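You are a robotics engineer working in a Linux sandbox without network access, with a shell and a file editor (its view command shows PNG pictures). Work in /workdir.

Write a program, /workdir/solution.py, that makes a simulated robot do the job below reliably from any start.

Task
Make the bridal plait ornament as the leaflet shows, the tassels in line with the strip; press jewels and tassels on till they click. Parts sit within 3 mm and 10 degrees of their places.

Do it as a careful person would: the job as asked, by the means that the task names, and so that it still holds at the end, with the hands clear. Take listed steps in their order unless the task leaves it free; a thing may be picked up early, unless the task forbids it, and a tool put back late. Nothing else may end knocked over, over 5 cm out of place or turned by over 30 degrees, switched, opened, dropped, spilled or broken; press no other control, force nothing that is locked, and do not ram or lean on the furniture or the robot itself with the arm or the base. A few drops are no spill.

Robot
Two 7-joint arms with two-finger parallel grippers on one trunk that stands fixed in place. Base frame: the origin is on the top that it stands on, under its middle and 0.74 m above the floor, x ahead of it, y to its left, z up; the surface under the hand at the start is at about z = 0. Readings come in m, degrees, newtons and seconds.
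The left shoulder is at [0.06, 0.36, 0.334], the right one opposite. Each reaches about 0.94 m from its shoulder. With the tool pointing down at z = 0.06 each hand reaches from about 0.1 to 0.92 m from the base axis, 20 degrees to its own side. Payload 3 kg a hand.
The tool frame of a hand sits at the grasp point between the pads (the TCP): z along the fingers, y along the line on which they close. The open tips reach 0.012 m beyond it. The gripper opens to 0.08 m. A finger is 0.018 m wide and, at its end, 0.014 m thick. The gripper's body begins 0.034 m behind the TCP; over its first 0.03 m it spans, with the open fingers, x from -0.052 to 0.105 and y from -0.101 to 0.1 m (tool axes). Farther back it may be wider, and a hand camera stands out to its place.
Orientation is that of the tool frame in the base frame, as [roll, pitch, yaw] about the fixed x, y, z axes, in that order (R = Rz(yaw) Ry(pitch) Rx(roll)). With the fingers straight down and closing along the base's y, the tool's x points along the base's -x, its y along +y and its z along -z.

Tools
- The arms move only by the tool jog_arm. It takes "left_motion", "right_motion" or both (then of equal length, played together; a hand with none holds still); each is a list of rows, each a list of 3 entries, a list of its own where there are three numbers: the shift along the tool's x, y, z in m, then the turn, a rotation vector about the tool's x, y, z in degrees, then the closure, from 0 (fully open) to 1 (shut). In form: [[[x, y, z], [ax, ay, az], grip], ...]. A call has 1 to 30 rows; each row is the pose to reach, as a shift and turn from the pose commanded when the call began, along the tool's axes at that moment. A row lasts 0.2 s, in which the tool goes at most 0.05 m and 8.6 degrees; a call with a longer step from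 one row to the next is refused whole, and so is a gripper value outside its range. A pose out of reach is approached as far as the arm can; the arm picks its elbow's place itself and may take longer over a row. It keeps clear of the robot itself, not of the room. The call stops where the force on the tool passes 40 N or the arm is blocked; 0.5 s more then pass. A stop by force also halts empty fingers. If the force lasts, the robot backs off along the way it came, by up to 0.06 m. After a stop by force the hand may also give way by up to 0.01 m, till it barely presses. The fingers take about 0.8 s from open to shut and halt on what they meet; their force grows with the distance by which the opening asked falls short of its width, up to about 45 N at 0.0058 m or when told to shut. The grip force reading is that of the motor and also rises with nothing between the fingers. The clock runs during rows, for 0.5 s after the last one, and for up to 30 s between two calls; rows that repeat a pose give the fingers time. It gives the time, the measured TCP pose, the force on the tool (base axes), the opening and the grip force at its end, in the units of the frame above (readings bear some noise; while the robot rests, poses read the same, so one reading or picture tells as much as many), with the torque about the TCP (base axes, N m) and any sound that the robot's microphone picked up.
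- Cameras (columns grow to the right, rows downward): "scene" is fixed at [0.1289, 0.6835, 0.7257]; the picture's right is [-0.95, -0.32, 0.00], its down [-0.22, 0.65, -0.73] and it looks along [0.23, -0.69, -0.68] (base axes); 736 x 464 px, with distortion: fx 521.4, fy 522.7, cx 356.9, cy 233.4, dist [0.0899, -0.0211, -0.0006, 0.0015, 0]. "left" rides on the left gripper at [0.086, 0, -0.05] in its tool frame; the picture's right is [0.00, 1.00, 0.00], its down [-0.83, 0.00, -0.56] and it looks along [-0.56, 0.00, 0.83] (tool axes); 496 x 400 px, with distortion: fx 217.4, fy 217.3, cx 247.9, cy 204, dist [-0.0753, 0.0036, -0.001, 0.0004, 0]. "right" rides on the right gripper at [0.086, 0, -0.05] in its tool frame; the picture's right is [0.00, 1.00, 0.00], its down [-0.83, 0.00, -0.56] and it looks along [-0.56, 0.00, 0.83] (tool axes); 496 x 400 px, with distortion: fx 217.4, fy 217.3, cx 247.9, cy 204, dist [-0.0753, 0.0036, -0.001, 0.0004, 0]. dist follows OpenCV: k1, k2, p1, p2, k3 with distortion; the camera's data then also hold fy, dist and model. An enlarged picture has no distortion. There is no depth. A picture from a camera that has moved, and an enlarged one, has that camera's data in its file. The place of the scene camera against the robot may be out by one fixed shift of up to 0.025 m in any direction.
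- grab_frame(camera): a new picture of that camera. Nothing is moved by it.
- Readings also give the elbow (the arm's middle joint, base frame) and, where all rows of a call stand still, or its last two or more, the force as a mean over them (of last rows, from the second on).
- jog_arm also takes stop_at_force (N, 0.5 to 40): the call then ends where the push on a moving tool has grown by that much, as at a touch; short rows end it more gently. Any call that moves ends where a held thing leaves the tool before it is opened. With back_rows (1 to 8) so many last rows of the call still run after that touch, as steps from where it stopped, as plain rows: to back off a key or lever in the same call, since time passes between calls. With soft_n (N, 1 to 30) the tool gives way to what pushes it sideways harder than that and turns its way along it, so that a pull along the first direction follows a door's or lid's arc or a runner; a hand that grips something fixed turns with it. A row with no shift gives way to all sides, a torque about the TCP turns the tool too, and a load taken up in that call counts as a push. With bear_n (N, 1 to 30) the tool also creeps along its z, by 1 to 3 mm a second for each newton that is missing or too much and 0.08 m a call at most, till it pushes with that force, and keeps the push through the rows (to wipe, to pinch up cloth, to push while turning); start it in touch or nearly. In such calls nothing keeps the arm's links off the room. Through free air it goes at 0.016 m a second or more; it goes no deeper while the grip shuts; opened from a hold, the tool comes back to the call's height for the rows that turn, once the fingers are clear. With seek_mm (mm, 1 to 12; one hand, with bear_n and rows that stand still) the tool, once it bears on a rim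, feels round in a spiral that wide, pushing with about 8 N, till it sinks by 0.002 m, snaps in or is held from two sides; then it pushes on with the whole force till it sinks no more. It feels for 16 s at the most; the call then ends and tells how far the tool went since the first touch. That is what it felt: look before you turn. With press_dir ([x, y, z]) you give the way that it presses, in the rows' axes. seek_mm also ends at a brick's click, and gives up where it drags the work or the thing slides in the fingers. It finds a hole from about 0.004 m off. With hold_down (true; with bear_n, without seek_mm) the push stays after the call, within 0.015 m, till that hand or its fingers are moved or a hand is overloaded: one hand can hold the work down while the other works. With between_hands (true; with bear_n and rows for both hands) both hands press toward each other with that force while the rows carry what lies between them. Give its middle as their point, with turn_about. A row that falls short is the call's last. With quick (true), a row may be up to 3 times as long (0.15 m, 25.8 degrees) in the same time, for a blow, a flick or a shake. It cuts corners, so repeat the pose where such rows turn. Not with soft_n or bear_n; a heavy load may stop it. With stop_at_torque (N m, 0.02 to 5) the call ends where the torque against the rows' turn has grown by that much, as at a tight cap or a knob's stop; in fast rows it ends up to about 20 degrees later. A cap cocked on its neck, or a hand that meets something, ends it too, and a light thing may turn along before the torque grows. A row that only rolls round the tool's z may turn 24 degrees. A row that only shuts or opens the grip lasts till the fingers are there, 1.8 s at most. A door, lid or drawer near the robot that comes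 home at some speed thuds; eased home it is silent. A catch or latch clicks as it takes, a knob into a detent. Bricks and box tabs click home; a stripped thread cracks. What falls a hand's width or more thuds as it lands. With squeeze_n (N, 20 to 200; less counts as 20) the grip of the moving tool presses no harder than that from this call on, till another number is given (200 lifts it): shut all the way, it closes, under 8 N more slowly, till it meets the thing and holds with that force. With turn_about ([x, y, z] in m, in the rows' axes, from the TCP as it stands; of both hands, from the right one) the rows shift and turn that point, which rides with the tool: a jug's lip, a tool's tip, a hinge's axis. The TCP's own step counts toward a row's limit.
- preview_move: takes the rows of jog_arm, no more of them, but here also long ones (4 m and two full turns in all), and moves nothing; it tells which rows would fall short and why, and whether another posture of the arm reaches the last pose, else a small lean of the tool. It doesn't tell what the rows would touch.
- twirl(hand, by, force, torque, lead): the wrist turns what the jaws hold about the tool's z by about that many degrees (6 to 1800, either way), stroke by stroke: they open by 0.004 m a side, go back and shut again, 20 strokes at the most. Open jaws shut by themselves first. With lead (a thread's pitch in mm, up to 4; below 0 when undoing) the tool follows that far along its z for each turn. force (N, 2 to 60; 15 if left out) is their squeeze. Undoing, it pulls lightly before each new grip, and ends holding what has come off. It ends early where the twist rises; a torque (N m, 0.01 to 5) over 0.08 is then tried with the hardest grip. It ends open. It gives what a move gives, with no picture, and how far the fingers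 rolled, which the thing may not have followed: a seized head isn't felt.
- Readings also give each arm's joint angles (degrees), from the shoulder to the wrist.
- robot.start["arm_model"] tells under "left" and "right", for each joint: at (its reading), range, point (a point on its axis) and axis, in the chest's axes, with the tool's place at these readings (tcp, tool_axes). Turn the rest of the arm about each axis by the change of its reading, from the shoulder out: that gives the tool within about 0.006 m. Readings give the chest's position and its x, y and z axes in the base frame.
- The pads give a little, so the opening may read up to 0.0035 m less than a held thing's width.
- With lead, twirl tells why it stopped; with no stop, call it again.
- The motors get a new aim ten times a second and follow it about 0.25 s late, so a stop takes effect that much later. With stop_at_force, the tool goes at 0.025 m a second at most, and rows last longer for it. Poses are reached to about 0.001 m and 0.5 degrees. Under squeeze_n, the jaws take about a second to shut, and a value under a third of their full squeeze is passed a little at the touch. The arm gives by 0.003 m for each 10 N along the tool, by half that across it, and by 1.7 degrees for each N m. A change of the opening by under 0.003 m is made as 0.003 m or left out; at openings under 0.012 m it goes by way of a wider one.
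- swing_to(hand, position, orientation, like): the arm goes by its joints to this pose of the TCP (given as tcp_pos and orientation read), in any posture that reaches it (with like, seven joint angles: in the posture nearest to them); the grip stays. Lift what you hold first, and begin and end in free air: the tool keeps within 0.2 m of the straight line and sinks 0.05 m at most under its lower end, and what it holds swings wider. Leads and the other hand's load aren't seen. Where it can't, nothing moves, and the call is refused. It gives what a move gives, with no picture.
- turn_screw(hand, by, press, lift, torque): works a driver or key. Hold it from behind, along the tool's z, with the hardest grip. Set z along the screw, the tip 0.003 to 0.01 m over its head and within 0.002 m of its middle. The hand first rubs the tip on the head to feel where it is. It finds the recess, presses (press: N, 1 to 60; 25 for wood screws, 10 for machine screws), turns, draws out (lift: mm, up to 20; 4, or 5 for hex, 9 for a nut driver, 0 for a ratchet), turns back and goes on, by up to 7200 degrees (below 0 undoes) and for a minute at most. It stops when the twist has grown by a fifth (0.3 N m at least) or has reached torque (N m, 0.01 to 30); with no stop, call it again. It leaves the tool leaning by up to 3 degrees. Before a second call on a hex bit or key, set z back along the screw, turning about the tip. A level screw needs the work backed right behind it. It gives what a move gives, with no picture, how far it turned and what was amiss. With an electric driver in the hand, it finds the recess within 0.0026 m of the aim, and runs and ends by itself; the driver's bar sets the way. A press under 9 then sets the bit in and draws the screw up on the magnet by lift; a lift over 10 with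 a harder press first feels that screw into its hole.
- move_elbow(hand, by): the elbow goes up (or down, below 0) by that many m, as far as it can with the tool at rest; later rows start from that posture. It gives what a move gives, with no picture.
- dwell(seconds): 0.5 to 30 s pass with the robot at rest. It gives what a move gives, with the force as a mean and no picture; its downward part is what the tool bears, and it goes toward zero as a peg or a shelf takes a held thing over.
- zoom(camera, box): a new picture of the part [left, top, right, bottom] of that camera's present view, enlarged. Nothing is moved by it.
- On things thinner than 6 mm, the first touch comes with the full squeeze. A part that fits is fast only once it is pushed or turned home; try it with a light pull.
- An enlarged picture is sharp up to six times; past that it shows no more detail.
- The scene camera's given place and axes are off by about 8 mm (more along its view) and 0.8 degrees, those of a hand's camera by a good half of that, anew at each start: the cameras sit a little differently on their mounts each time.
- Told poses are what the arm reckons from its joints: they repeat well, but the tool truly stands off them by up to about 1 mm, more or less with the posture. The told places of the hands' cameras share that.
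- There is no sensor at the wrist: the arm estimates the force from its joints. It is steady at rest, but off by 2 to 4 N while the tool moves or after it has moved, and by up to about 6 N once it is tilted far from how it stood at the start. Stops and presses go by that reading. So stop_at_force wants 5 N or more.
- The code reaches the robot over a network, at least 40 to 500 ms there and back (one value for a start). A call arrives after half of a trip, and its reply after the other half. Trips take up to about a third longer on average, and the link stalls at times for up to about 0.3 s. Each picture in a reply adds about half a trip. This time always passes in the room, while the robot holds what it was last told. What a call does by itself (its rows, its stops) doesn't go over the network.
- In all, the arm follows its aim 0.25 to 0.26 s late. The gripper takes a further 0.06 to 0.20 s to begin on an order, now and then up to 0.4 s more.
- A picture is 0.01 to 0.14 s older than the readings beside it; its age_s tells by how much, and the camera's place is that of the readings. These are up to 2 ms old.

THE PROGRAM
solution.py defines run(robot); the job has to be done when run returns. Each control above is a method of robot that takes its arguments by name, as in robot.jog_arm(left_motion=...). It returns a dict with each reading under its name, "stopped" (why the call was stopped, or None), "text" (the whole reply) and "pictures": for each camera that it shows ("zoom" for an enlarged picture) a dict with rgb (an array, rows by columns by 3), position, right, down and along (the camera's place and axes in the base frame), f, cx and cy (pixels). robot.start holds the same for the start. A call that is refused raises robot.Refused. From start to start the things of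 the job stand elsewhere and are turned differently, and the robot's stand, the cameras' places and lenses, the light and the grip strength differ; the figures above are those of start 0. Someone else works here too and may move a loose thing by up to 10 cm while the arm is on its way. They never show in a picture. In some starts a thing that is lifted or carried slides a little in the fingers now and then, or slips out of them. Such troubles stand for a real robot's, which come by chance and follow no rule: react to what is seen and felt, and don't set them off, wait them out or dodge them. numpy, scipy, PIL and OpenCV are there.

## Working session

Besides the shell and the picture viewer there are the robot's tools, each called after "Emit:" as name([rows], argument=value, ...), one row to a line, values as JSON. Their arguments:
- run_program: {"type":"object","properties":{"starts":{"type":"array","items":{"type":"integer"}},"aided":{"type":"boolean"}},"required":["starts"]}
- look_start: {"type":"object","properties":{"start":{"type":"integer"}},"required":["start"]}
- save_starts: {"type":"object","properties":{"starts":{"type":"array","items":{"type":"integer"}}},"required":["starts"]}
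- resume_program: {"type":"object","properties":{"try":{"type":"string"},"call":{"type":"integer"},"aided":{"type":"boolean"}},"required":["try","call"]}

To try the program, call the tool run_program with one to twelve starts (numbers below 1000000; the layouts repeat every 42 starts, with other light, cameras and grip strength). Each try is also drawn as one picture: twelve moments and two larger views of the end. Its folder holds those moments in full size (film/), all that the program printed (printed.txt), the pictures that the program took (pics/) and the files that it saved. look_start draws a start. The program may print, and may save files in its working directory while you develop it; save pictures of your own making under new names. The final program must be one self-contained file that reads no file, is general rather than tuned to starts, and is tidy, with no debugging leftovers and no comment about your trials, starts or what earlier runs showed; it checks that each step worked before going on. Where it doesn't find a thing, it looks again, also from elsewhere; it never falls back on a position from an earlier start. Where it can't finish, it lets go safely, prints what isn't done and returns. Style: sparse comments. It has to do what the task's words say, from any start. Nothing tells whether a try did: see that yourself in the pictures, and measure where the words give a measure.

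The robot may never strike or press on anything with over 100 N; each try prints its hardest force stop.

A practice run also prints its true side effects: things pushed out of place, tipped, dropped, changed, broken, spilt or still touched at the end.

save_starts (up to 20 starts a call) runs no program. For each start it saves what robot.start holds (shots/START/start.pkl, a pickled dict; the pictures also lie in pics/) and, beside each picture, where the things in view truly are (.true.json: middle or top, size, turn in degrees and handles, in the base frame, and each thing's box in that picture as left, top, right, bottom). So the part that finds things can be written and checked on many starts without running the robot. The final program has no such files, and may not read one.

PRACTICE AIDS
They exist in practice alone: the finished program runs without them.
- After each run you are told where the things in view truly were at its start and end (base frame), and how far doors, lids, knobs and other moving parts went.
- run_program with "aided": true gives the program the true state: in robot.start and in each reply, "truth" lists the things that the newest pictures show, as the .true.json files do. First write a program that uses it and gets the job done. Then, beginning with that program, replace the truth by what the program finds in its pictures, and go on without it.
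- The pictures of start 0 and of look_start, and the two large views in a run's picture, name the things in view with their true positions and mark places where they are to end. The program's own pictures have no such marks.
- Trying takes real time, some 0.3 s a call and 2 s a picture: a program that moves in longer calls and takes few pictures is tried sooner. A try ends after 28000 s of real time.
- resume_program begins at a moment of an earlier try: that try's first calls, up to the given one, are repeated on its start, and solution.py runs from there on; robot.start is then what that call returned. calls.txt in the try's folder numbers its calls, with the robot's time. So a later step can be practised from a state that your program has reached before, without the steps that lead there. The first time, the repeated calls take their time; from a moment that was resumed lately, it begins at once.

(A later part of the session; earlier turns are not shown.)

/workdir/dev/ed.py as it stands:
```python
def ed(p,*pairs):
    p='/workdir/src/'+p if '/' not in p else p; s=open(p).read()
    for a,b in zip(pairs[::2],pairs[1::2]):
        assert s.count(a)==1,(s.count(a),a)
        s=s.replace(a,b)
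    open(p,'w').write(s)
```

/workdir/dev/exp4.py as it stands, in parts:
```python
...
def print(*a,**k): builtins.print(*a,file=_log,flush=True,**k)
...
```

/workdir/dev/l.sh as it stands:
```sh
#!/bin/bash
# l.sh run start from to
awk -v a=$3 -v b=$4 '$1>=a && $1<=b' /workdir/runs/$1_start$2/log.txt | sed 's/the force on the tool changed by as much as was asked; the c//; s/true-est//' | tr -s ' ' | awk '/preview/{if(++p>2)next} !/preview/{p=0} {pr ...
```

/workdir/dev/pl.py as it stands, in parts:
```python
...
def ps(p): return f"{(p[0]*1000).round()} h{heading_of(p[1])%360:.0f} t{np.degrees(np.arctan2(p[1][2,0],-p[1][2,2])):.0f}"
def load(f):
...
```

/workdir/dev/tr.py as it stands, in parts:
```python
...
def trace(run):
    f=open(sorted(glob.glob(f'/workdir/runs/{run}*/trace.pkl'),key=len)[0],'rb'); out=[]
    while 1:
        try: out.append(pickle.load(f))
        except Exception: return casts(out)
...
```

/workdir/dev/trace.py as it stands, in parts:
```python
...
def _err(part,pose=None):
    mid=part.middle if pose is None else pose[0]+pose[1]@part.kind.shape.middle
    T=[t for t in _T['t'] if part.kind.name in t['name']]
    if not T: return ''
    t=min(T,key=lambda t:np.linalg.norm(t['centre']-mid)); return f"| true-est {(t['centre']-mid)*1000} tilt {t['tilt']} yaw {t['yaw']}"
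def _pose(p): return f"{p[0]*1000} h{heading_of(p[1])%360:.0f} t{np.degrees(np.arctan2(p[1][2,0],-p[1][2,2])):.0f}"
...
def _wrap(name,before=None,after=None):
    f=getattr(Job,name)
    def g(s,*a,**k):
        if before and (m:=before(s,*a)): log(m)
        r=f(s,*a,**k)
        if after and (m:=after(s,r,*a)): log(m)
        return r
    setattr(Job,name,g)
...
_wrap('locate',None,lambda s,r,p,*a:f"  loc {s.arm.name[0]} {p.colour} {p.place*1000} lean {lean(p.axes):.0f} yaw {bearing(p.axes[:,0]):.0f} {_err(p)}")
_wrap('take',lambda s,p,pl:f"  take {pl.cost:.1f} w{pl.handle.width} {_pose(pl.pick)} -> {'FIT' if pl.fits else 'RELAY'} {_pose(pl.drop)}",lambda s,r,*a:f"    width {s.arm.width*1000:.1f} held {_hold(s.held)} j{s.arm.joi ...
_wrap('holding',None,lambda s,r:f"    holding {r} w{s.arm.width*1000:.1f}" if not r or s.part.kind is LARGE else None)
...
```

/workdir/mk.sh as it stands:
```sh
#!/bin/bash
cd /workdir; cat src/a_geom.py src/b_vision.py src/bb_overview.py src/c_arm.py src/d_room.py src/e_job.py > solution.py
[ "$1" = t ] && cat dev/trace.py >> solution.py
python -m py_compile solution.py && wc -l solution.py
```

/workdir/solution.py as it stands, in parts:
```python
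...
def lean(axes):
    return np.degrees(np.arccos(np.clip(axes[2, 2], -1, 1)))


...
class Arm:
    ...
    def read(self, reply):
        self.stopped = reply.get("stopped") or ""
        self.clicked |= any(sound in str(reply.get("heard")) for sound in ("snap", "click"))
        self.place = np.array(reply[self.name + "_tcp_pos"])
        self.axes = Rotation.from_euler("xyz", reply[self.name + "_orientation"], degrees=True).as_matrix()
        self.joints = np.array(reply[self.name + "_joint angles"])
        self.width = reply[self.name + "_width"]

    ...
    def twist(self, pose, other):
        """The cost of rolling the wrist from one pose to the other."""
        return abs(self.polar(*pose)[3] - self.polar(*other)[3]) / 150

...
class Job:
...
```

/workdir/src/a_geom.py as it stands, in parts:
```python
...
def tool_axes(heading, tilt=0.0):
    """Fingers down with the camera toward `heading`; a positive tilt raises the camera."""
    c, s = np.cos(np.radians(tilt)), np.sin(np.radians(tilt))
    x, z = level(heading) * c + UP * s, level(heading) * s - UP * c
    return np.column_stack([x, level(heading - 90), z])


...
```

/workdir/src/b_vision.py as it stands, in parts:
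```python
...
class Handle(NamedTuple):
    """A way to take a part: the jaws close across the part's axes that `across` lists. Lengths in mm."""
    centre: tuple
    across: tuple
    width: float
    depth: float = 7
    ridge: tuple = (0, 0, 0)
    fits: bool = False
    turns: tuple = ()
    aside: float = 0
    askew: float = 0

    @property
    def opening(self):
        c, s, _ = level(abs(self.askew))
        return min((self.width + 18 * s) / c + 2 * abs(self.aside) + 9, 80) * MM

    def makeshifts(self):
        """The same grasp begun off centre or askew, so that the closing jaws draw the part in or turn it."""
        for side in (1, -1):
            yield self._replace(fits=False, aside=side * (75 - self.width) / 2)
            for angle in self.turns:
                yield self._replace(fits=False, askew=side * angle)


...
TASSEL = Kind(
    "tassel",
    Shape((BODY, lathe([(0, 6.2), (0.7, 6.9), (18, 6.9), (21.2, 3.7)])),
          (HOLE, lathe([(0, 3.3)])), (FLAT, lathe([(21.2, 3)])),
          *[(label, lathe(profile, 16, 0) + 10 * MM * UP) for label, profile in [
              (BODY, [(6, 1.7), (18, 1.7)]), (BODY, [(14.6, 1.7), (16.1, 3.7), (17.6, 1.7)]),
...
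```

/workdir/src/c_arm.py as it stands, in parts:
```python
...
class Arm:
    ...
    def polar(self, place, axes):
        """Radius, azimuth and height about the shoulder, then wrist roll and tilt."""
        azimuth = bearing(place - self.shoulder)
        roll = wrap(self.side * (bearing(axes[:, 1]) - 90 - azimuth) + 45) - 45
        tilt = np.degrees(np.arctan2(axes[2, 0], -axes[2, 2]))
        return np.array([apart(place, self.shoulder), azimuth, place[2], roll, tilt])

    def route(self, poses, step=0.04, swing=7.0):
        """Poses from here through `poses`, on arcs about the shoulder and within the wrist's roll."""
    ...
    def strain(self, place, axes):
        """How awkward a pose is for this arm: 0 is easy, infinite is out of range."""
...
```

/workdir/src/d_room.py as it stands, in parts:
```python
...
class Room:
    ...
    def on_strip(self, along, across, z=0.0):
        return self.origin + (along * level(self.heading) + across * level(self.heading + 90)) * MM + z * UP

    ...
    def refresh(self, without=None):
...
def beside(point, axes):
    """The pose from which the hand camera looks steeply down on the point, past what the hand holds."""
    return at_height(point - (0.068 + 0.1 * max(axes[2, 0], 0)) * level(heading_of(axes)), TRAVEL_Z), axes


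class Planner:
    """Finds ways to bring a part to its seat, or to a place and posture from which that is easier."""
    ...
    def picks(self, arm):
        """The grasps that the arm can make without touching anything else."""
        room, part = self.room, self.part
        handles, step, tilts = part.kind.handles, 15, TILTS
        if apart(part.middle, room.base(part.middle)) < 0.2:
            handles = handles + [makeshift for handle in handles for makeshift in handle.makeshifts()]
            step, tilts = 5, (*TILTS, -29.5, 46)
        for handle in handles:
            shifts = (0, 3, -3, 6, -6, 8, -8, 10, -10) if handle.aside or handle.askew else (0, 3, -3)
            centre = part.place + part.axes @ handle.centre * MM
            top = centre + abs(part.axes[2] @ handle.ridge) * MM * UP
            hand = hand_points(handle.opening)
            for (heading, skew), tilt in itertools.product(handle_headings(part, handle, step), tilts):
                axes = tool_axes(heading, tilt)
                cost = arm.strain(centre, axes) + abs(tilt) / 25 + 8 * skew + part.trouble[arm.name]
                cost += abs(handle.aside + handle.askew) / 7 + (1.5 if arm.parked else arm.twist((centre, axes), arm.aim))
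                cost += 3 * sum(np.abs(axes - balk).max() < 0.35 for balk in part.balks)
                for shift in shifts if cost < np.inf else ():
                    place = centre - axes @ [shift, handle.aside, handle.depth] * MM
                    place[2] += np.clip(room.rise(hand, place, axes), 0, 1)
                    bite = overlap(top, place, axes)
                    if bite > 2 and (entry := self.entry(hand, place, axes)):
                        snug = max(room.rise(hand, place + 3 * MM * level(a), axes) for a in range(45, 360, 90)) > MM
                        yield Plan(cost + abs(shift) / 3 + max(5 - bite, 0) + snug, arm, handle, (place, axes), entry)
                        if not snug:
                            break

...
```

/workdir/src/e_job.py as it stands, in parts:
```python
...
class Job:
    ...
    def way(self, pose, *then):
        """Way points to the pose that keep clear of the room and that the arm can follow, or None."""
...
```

```bash
cd /workdir && python - <<'E'
exec(open('dev/ed.py').read())
ed('src/d_room.py','''                cost += abs(handle.aside + handle.askew) / 7 + (1.5 if arm.parked else arm.twist((centre, axes), arm.aim))
''','''                cost += handle.risk + (1.5 if arm.parked else arm.twist((centre, axes), arm.aim))
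''')
ed('src/b_vision.py','''    def makeshifts(self):''','''    @property
    def risk(self):
        return abs(self.aside + self.askew) / 7 + self.width / 40

    def makeshifts(self):''')
ed('dev/trace.py','w{pl.handle.width} {_pose(pl.pick)}','w{pl.handle.width} a{pl.handle.aside:.0f} s{pl.handle.askew} {_pose(pl.pick)}')
E
cat > dev/exp8.py <<'E'

_picks=Planner.picks; _want=itertools.cycle([(20,25),(20,45),(13.5,45),(13.5,25)])
def picks(s,arm):
    p=s.part
    if not hasattr(p,'want'): p.want=next(_want)
    if p.want and lean(p.axes)>30: p.want=(20,p.want[1])
    a=list(_picks(s,arm))
    return [q for q in a if (q.handle.width,abs(q.handle.askew))==p.want] if p.want and not sum(p.trouble.values()) else a
Planner.picks=picks
_wrap('take',lambda s,p,pl:setattr(p,'want',None))
_fill=Job.fill
Job.fill=lambda s,seat:_fill(s,seat) if seat.kind is TASSEL else None
E
./mk.sh t; sed -i 's/room.base(part.middle)) < 0.2:/room.base(part.middle)) < (2 if getattr(part,"want",0) else 0.2):/' solution.py; cat dev/exp8.py >> solution.py; grep -n '"want"' solution.py
```

```text
1671 solution.py
1009:        if apart(part.middle, room.base(part.middle)) < (2 if getattr(part,"want",0) else 0.2):
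```

Emit:
run_program(starts=[33,36,38,39], aided=true)

```text
start 33: the program ran to its end; ended at 495 s after 352 calls; force stops 0; side effects: none; picture: runs/041_start33/film.png
truly, at the start (base frame, m): large bud wreath middle [0.448, 0.087, 0.028], turned -90.0 degrees; large bud wreath middle [0.448, 0.342, 0.028], turned -59.0 degrees; medium bud wreath middle [0.448, -0.083, 0.028], turned -28.0 degrees; medium bud wreath middle [0.448, 0.257, 0.028], turned 3.0 degrees; small bud wreath middle [0.448, 0.002, 0.028], turned 34.0 degrees; small bud wreath middle [0.448, 0.172, 0.028], turned 65.0 degrees; jewel middle [0.172, 0.143, 0.007], turned -49.0 degrees; jewel middle [0.259, -0.098, 0.019], turned 148.0 degrees; jewel middle [0.228, 0.026, 0.019], turned -115.0 degrees; jewel middle [0.208, 0.13, 0.01], turned 93.0 degrees; jewel middle [0.163, -0.204, 0.007], turned -86.0 degrees; jewel middle [0.191, -0.08, 0.007], turned -153.0 degrees; tassel middle [0.19, 0.233, 0.01], turned 51.0 degrees; tassel middle [0.267, 0.148, 0.022], turned 81.0 degrees; plait ornament leaflet middle [0.615, 0.055, 0.133], turned -91.0 degrees; plait strip middle [0.353, 0.01, 0.025], turned -90.0 degrees
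truly, at the end (base frame, m): large bud wreath middle [0.448, 0.087, 0.028], turned -90.0 degrees; large bud wreath middle [0.448, 0.342, 0.028], turned -59.0 degrees; medium bud wreath middle [0.448, -0.083, 0.028], turned -28.0 degrees; medium bud wreath middle [0.448, 0.257, 0.028], turned 3.0 degrees; small bud wreath middle [0.448, 0.002, 0.028], turned 34.0 degrees; small bud wreath middle [0.448, 0.172, 0.028], turned 65.0 degrees; jewel middle [0.172, 0.143, 0.007], turned -49.0 degrees; jewel middle [0.259, -0.098, 0.019], turned 148.0 degrees; jewel middle [0.228, 0.026, 0.019], turned -115.0 degrees; jewel middle [0.208, 0.13, 0.01], turned 93.0 degrees; jewel middle [0.163, -0.204, 0.007], turned -86.0 degrees; jewel middle [0.191, -0.08, 0.007], turned -153.0 degrees; tassel middle [0.328, 0.196, 0.031], turned -90.0 degrees; tassel middle [0.355, 0.226, 0.031], turned -91.0 degrees; tassel middle [0.38, 0.195, 0.031], turned -90.0 degrees
Not done: orange wreath on stud 1, white wreath on stud 2, pink wreath on stud 3, white wreath on stud 4, orange wreath on stud 5, white wreath on stud 6, green jewel on stud 1, red jewel on stud 2, green jewel on stud 3, red jewel on stud 4, green jewel on stud 5, red jewel on stud 6

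start 36: the program ran to its end; ended at 483 s after 321 calls; force stops 0; side effects: none; picture: runs/041_start36/film.png
truly, at the start (base frame, m): large bud wreath middle [0.448, 0.087, 0.028], turned -90.0 degrees; large bud wreath middle [0.448, 0.342, 0.028], turned -59.0 degrees; medium bud wreath middle [0.448, -0.083, 0.028], turned -28.0 degrees; medium bud wreath middle [0.448, 0.257, 0.028], turned 3.0 degrees; small bud wreath middle [0.448, 0.002, 0.028], turned 34.0 degrees; small bud wreath middle [0.448, 0.172, 0.028], turned 65.0 degrees; jewel middle [0.231, 0.068, 0.019], turned 122.0 degrees; jewel middle [0.194, 0.321, 0.007], turned -92.0 degrees; jewel middle [0.241, -0.213, 0.019], turned 14.0 degrees; jewel middle [0.19, -0.231, 0.007], turned 85.0 degrees; jewel middle [0.175, -0.186, 0.007], turned -171.0 degrees; jewel middle [0.205, 0.004, 0.01], turned 99.0 degrees; tassel middle [0.229, 0.336, 0.022], turned 87.0 degrees; tassel middle [0.308, 0.342, 0.022], turned -115.0 degrees; tassel middle [0.318, 0.248, 0.022], turned 21.0 degrees; plait ornament leaflet middle [0.628, 0.09, 0.133], turned -92.0 degrees
truly, at the end (base frame, m): large bud wreath middle [0.448, 0.087, 0.028], turned -90.0 degrees; large bud wreath middle [0.448, 0.342, 0.028], turned -59.0 degrees; medium bud wreath middle [0.448, -0.083, 0.028], turned -28.0 degrees; medium bud wreath middle [0.448, 0.257, 0.028], turned 3.0 degrees; small bud wreath middle [0.448, 0.002, 0.028], turned 34.0 degrees; small bud wreath middle [0.448, 0.172, 0.028], turned 65.0 degrees; jewel middle [0.231, 0.068, 0.019], turned 122.0 degrees; jewel middle [0.184, 0.32, 0.007], turned -93.0 degrees; jewel middle [0.241, -0.213, 0.019], turned 14.0 degrees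; jewel middle [0.19, -0.231, 0.007], turned 85.0 degrees; jewel middle [0.175, -0.186, 0.007], turned -171.0 degrees; jewel middle [0.205, 0.004, 0.01], turned 99.0 degrees; tassel middle [0.38, 0.195, 0.031], turned -90.0 degrees; tassel middle [0.328, 0.195, 0.031], turned -90.0 degrees; tassel middle [0.353, 0.225, 0.031], turned -89.0 degrees
Not done: orange wreath on stud 1, white wreath on stud 2, pink wreath on stud 3, white wreath on stud 4, orange wreath on stud 5, white wreath on stud 6, green jewel on stud 1, red jewel on stud 2, green jewel on stud 3, red jewel on stud 4, green jewel on stud 5, red jewel on stud 6

start 38: the program ran to its end; ended at 455 s after 268 calls; force stops 0; side effects: none; picture: runs/041_start38/film.png
truly, at the start (base frame, m): large bud wreath middle [0.448, 0.087, 0.028], turned -90.0 degrees; large bud wreath middle [0.448, 0.342, 0.028], turned -59.0 degrees; medium bud wreath middle [0.448, -0.083, 0.028], turned -28.0 degrees; medium bud wreath middle [0.448, 0.257, 0.028], turned 3.0 degrees; small bud wreath middle [0.448, 0.002, 0.028], turned 34.0 degrees; small bud wreath middle [0.448, 0.172, 0.028], turned 65.0 degrees; jewel middle [0.236, -0.295, 0.007], turned -35.0 degrees; jewel middle [0.187, -0.01, 0.007], turned -31.0 degrees; jewel middle [0.284, -0.254, 0.019], turned 92.0 degrees; jewel middle [0.166, -0.174, 0.007], turned -168.0 degrees; jewel middle [0.163, 0.192, 0.007], turned 134.0 degrees; jewel middle [0.273, 0.094, 0.019], turned 83.0 degrees; tassel middle [0.208, 0.086, 0.01], turned 98.0 degrees; tassel middle [0.198, 0.258, 0.01], turned -90.0 degrees; tassel middle [0.315, 0.377, 0.022], turned 119.0 degrees; plait ornament leaflet middle [0.62, 0.05, 0.133],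 turned -88.0 degrees
truly, at the end (base frame, m): large bud wreath middle [0.448, 0.087, 0.028], turned -90.0 degrees; large bud wreath middle [0.448, 0.342, 0.028], turned -59.0 degrees; medium bud wreath middle [0.448, -0.083, 0.028], turned -28.0 degrees; medium bud wreath middle [0.448, 0.257, 0.028], turned 3.0 degrees; small bud wreath middle [0.448, 0.002, 0.028], turned 34.0 degrees; small bud wreath middle [0.448, 0.172, 0.028], turned 65.0 degrees; jewel middle [0.236, -0.295, 0.007], turned -35.0 degrees; jewel middle [0.187, -0.01, 0.007], turned -31.0 degrees; jewel middle [0.284, -0.254, 0.019], turned 93.0 degrees; jewel middle [0.166, -0.174, 0.007], turned -168.0 degrees; jewel middle [0.163, 0.192, 0.007], turned 134.0 degrees; jewel middle [0.273, 0.094, 0.019], turned 83.0 degrees; tassel middle [0.325, 0.196, 0.031], turned -88.0 degrees; tassel middle [0.378, 0.196, 0.031], turned -89.0 degrees; tassel middle [0.352, 0.226, 0.031], turned -89.0 degrees
Not done: orange wreath on stud 1, white wreath on stud 2, pink wreath on stud 3, white wreath on stud 4, orange wreath on stud 5, white wreath on stud 6, green jewel on stud 1, red jewel on stud 2, green jewel on stud 3, red jewel on stud 4, green jewel on stud 5, red jewel on stud 6

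start 39: the program ran to its end; ended at 324 s after 230 calls; force stops 0; side effects: none; picture: runs/041_start39/film.png
truly, at the start (base frame, m): large bud wreath middle [0.448, 0.087, 0.028], turned -90.0 degrees; large bud wreath middle [0.448, 0.342, 0.028], turned -59.0 degrees; medium bud wreath middle [0.448, -0.083, 0.028], turned -28.0 degrees; medium bud wreath middle [0.448, 0.257, 0.028], turned 3.0 degrees; small bud wreath middle [0.448, 0.002, 0.028], turned 34.0 degrees; small bud wreath middle [0.448, 0.172, 0.028], turned 65.0 degrees; jewel middle [0.28, 0.118, 0.019], turned -179.0 degrees; jewel middle [0.191, 0.002, 0.007], turned -178.0 degrees; jewel middle [0.172, -0.165, 0.007], turned 26.0 degrees; jewel middle [0.227, -0.175, 0.019], turned 176.0 degrees; jewel middle [0.266, -0.212, 0.019], turned -89.0 degrees; jewel middle [0.167, 0.174, 0.007], turned 115.0 degrees; tassel middle [0.214, 0.113, 0.015], turned 49.0 degrees; tassel middle [0.208, 0.25, 0.017], turned 14.0 degrees; tassel middle [0.357, 0.256, 0.022], turned -113.0 degrees; plait ornament leaflet middle [0.614, 0.06, 0.133], turned -92.0 degrees
truly, at the end (base frame, m): large bud wreath middle [0.448, 0.087, 0.028], turned -90.0 degrees; large bud wreath middle [0.448, 0.342, 0.028], turned -59.0 degrees; medium bud wreath middle [0.448, -0.083, 0.028], turned -28.0 degrees; medium bud wreath middle [0.448, 0.257, 0.028], turned 3.0 degrees; small bud wreath middle [0.448, 0.002, 0.028], turned 34.0 degrees; small bud wreath middle [0.448, 0.172, 0.028], turned 65.0 degrees; jewel middle [0.28, 0.118, 0.019], turned -179.0 degrees; jewel middle [0.191, 0.002, 0.007], turned -178.0 degrees; jewel middle [0.172, -0.165, 0.007], turned 26.0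 degrees; jewel middle [0.227, -0.175, 0.019], turned 176.0 degrees; jewel middle [0.266, -0.212, 0.019], turned -89.0 degrees; jewel middle [0.167, 0.174, 0.007], turned 115.0 degrees; tassel middle [0.325, 0.195, 0.031], turned -89.0 degrees; tassel middle [0.378, 0.195, 0.031], turned -90.0 degrees; tassel middle [0.351, 0.225, 0.031], turned -90.0 degrees
Not done: orange wreath on stud 1, white wreath on stud 2, pink wreath on stud 3, white wreath on stud 4, orange wreath on stud 5, white wreath on stud 6, green jewel on stud 1, red jewel on stud 2, green jewel on stud 3, red jewel on stud 4, green jewel on stud 5, red jewel on stud 6
```

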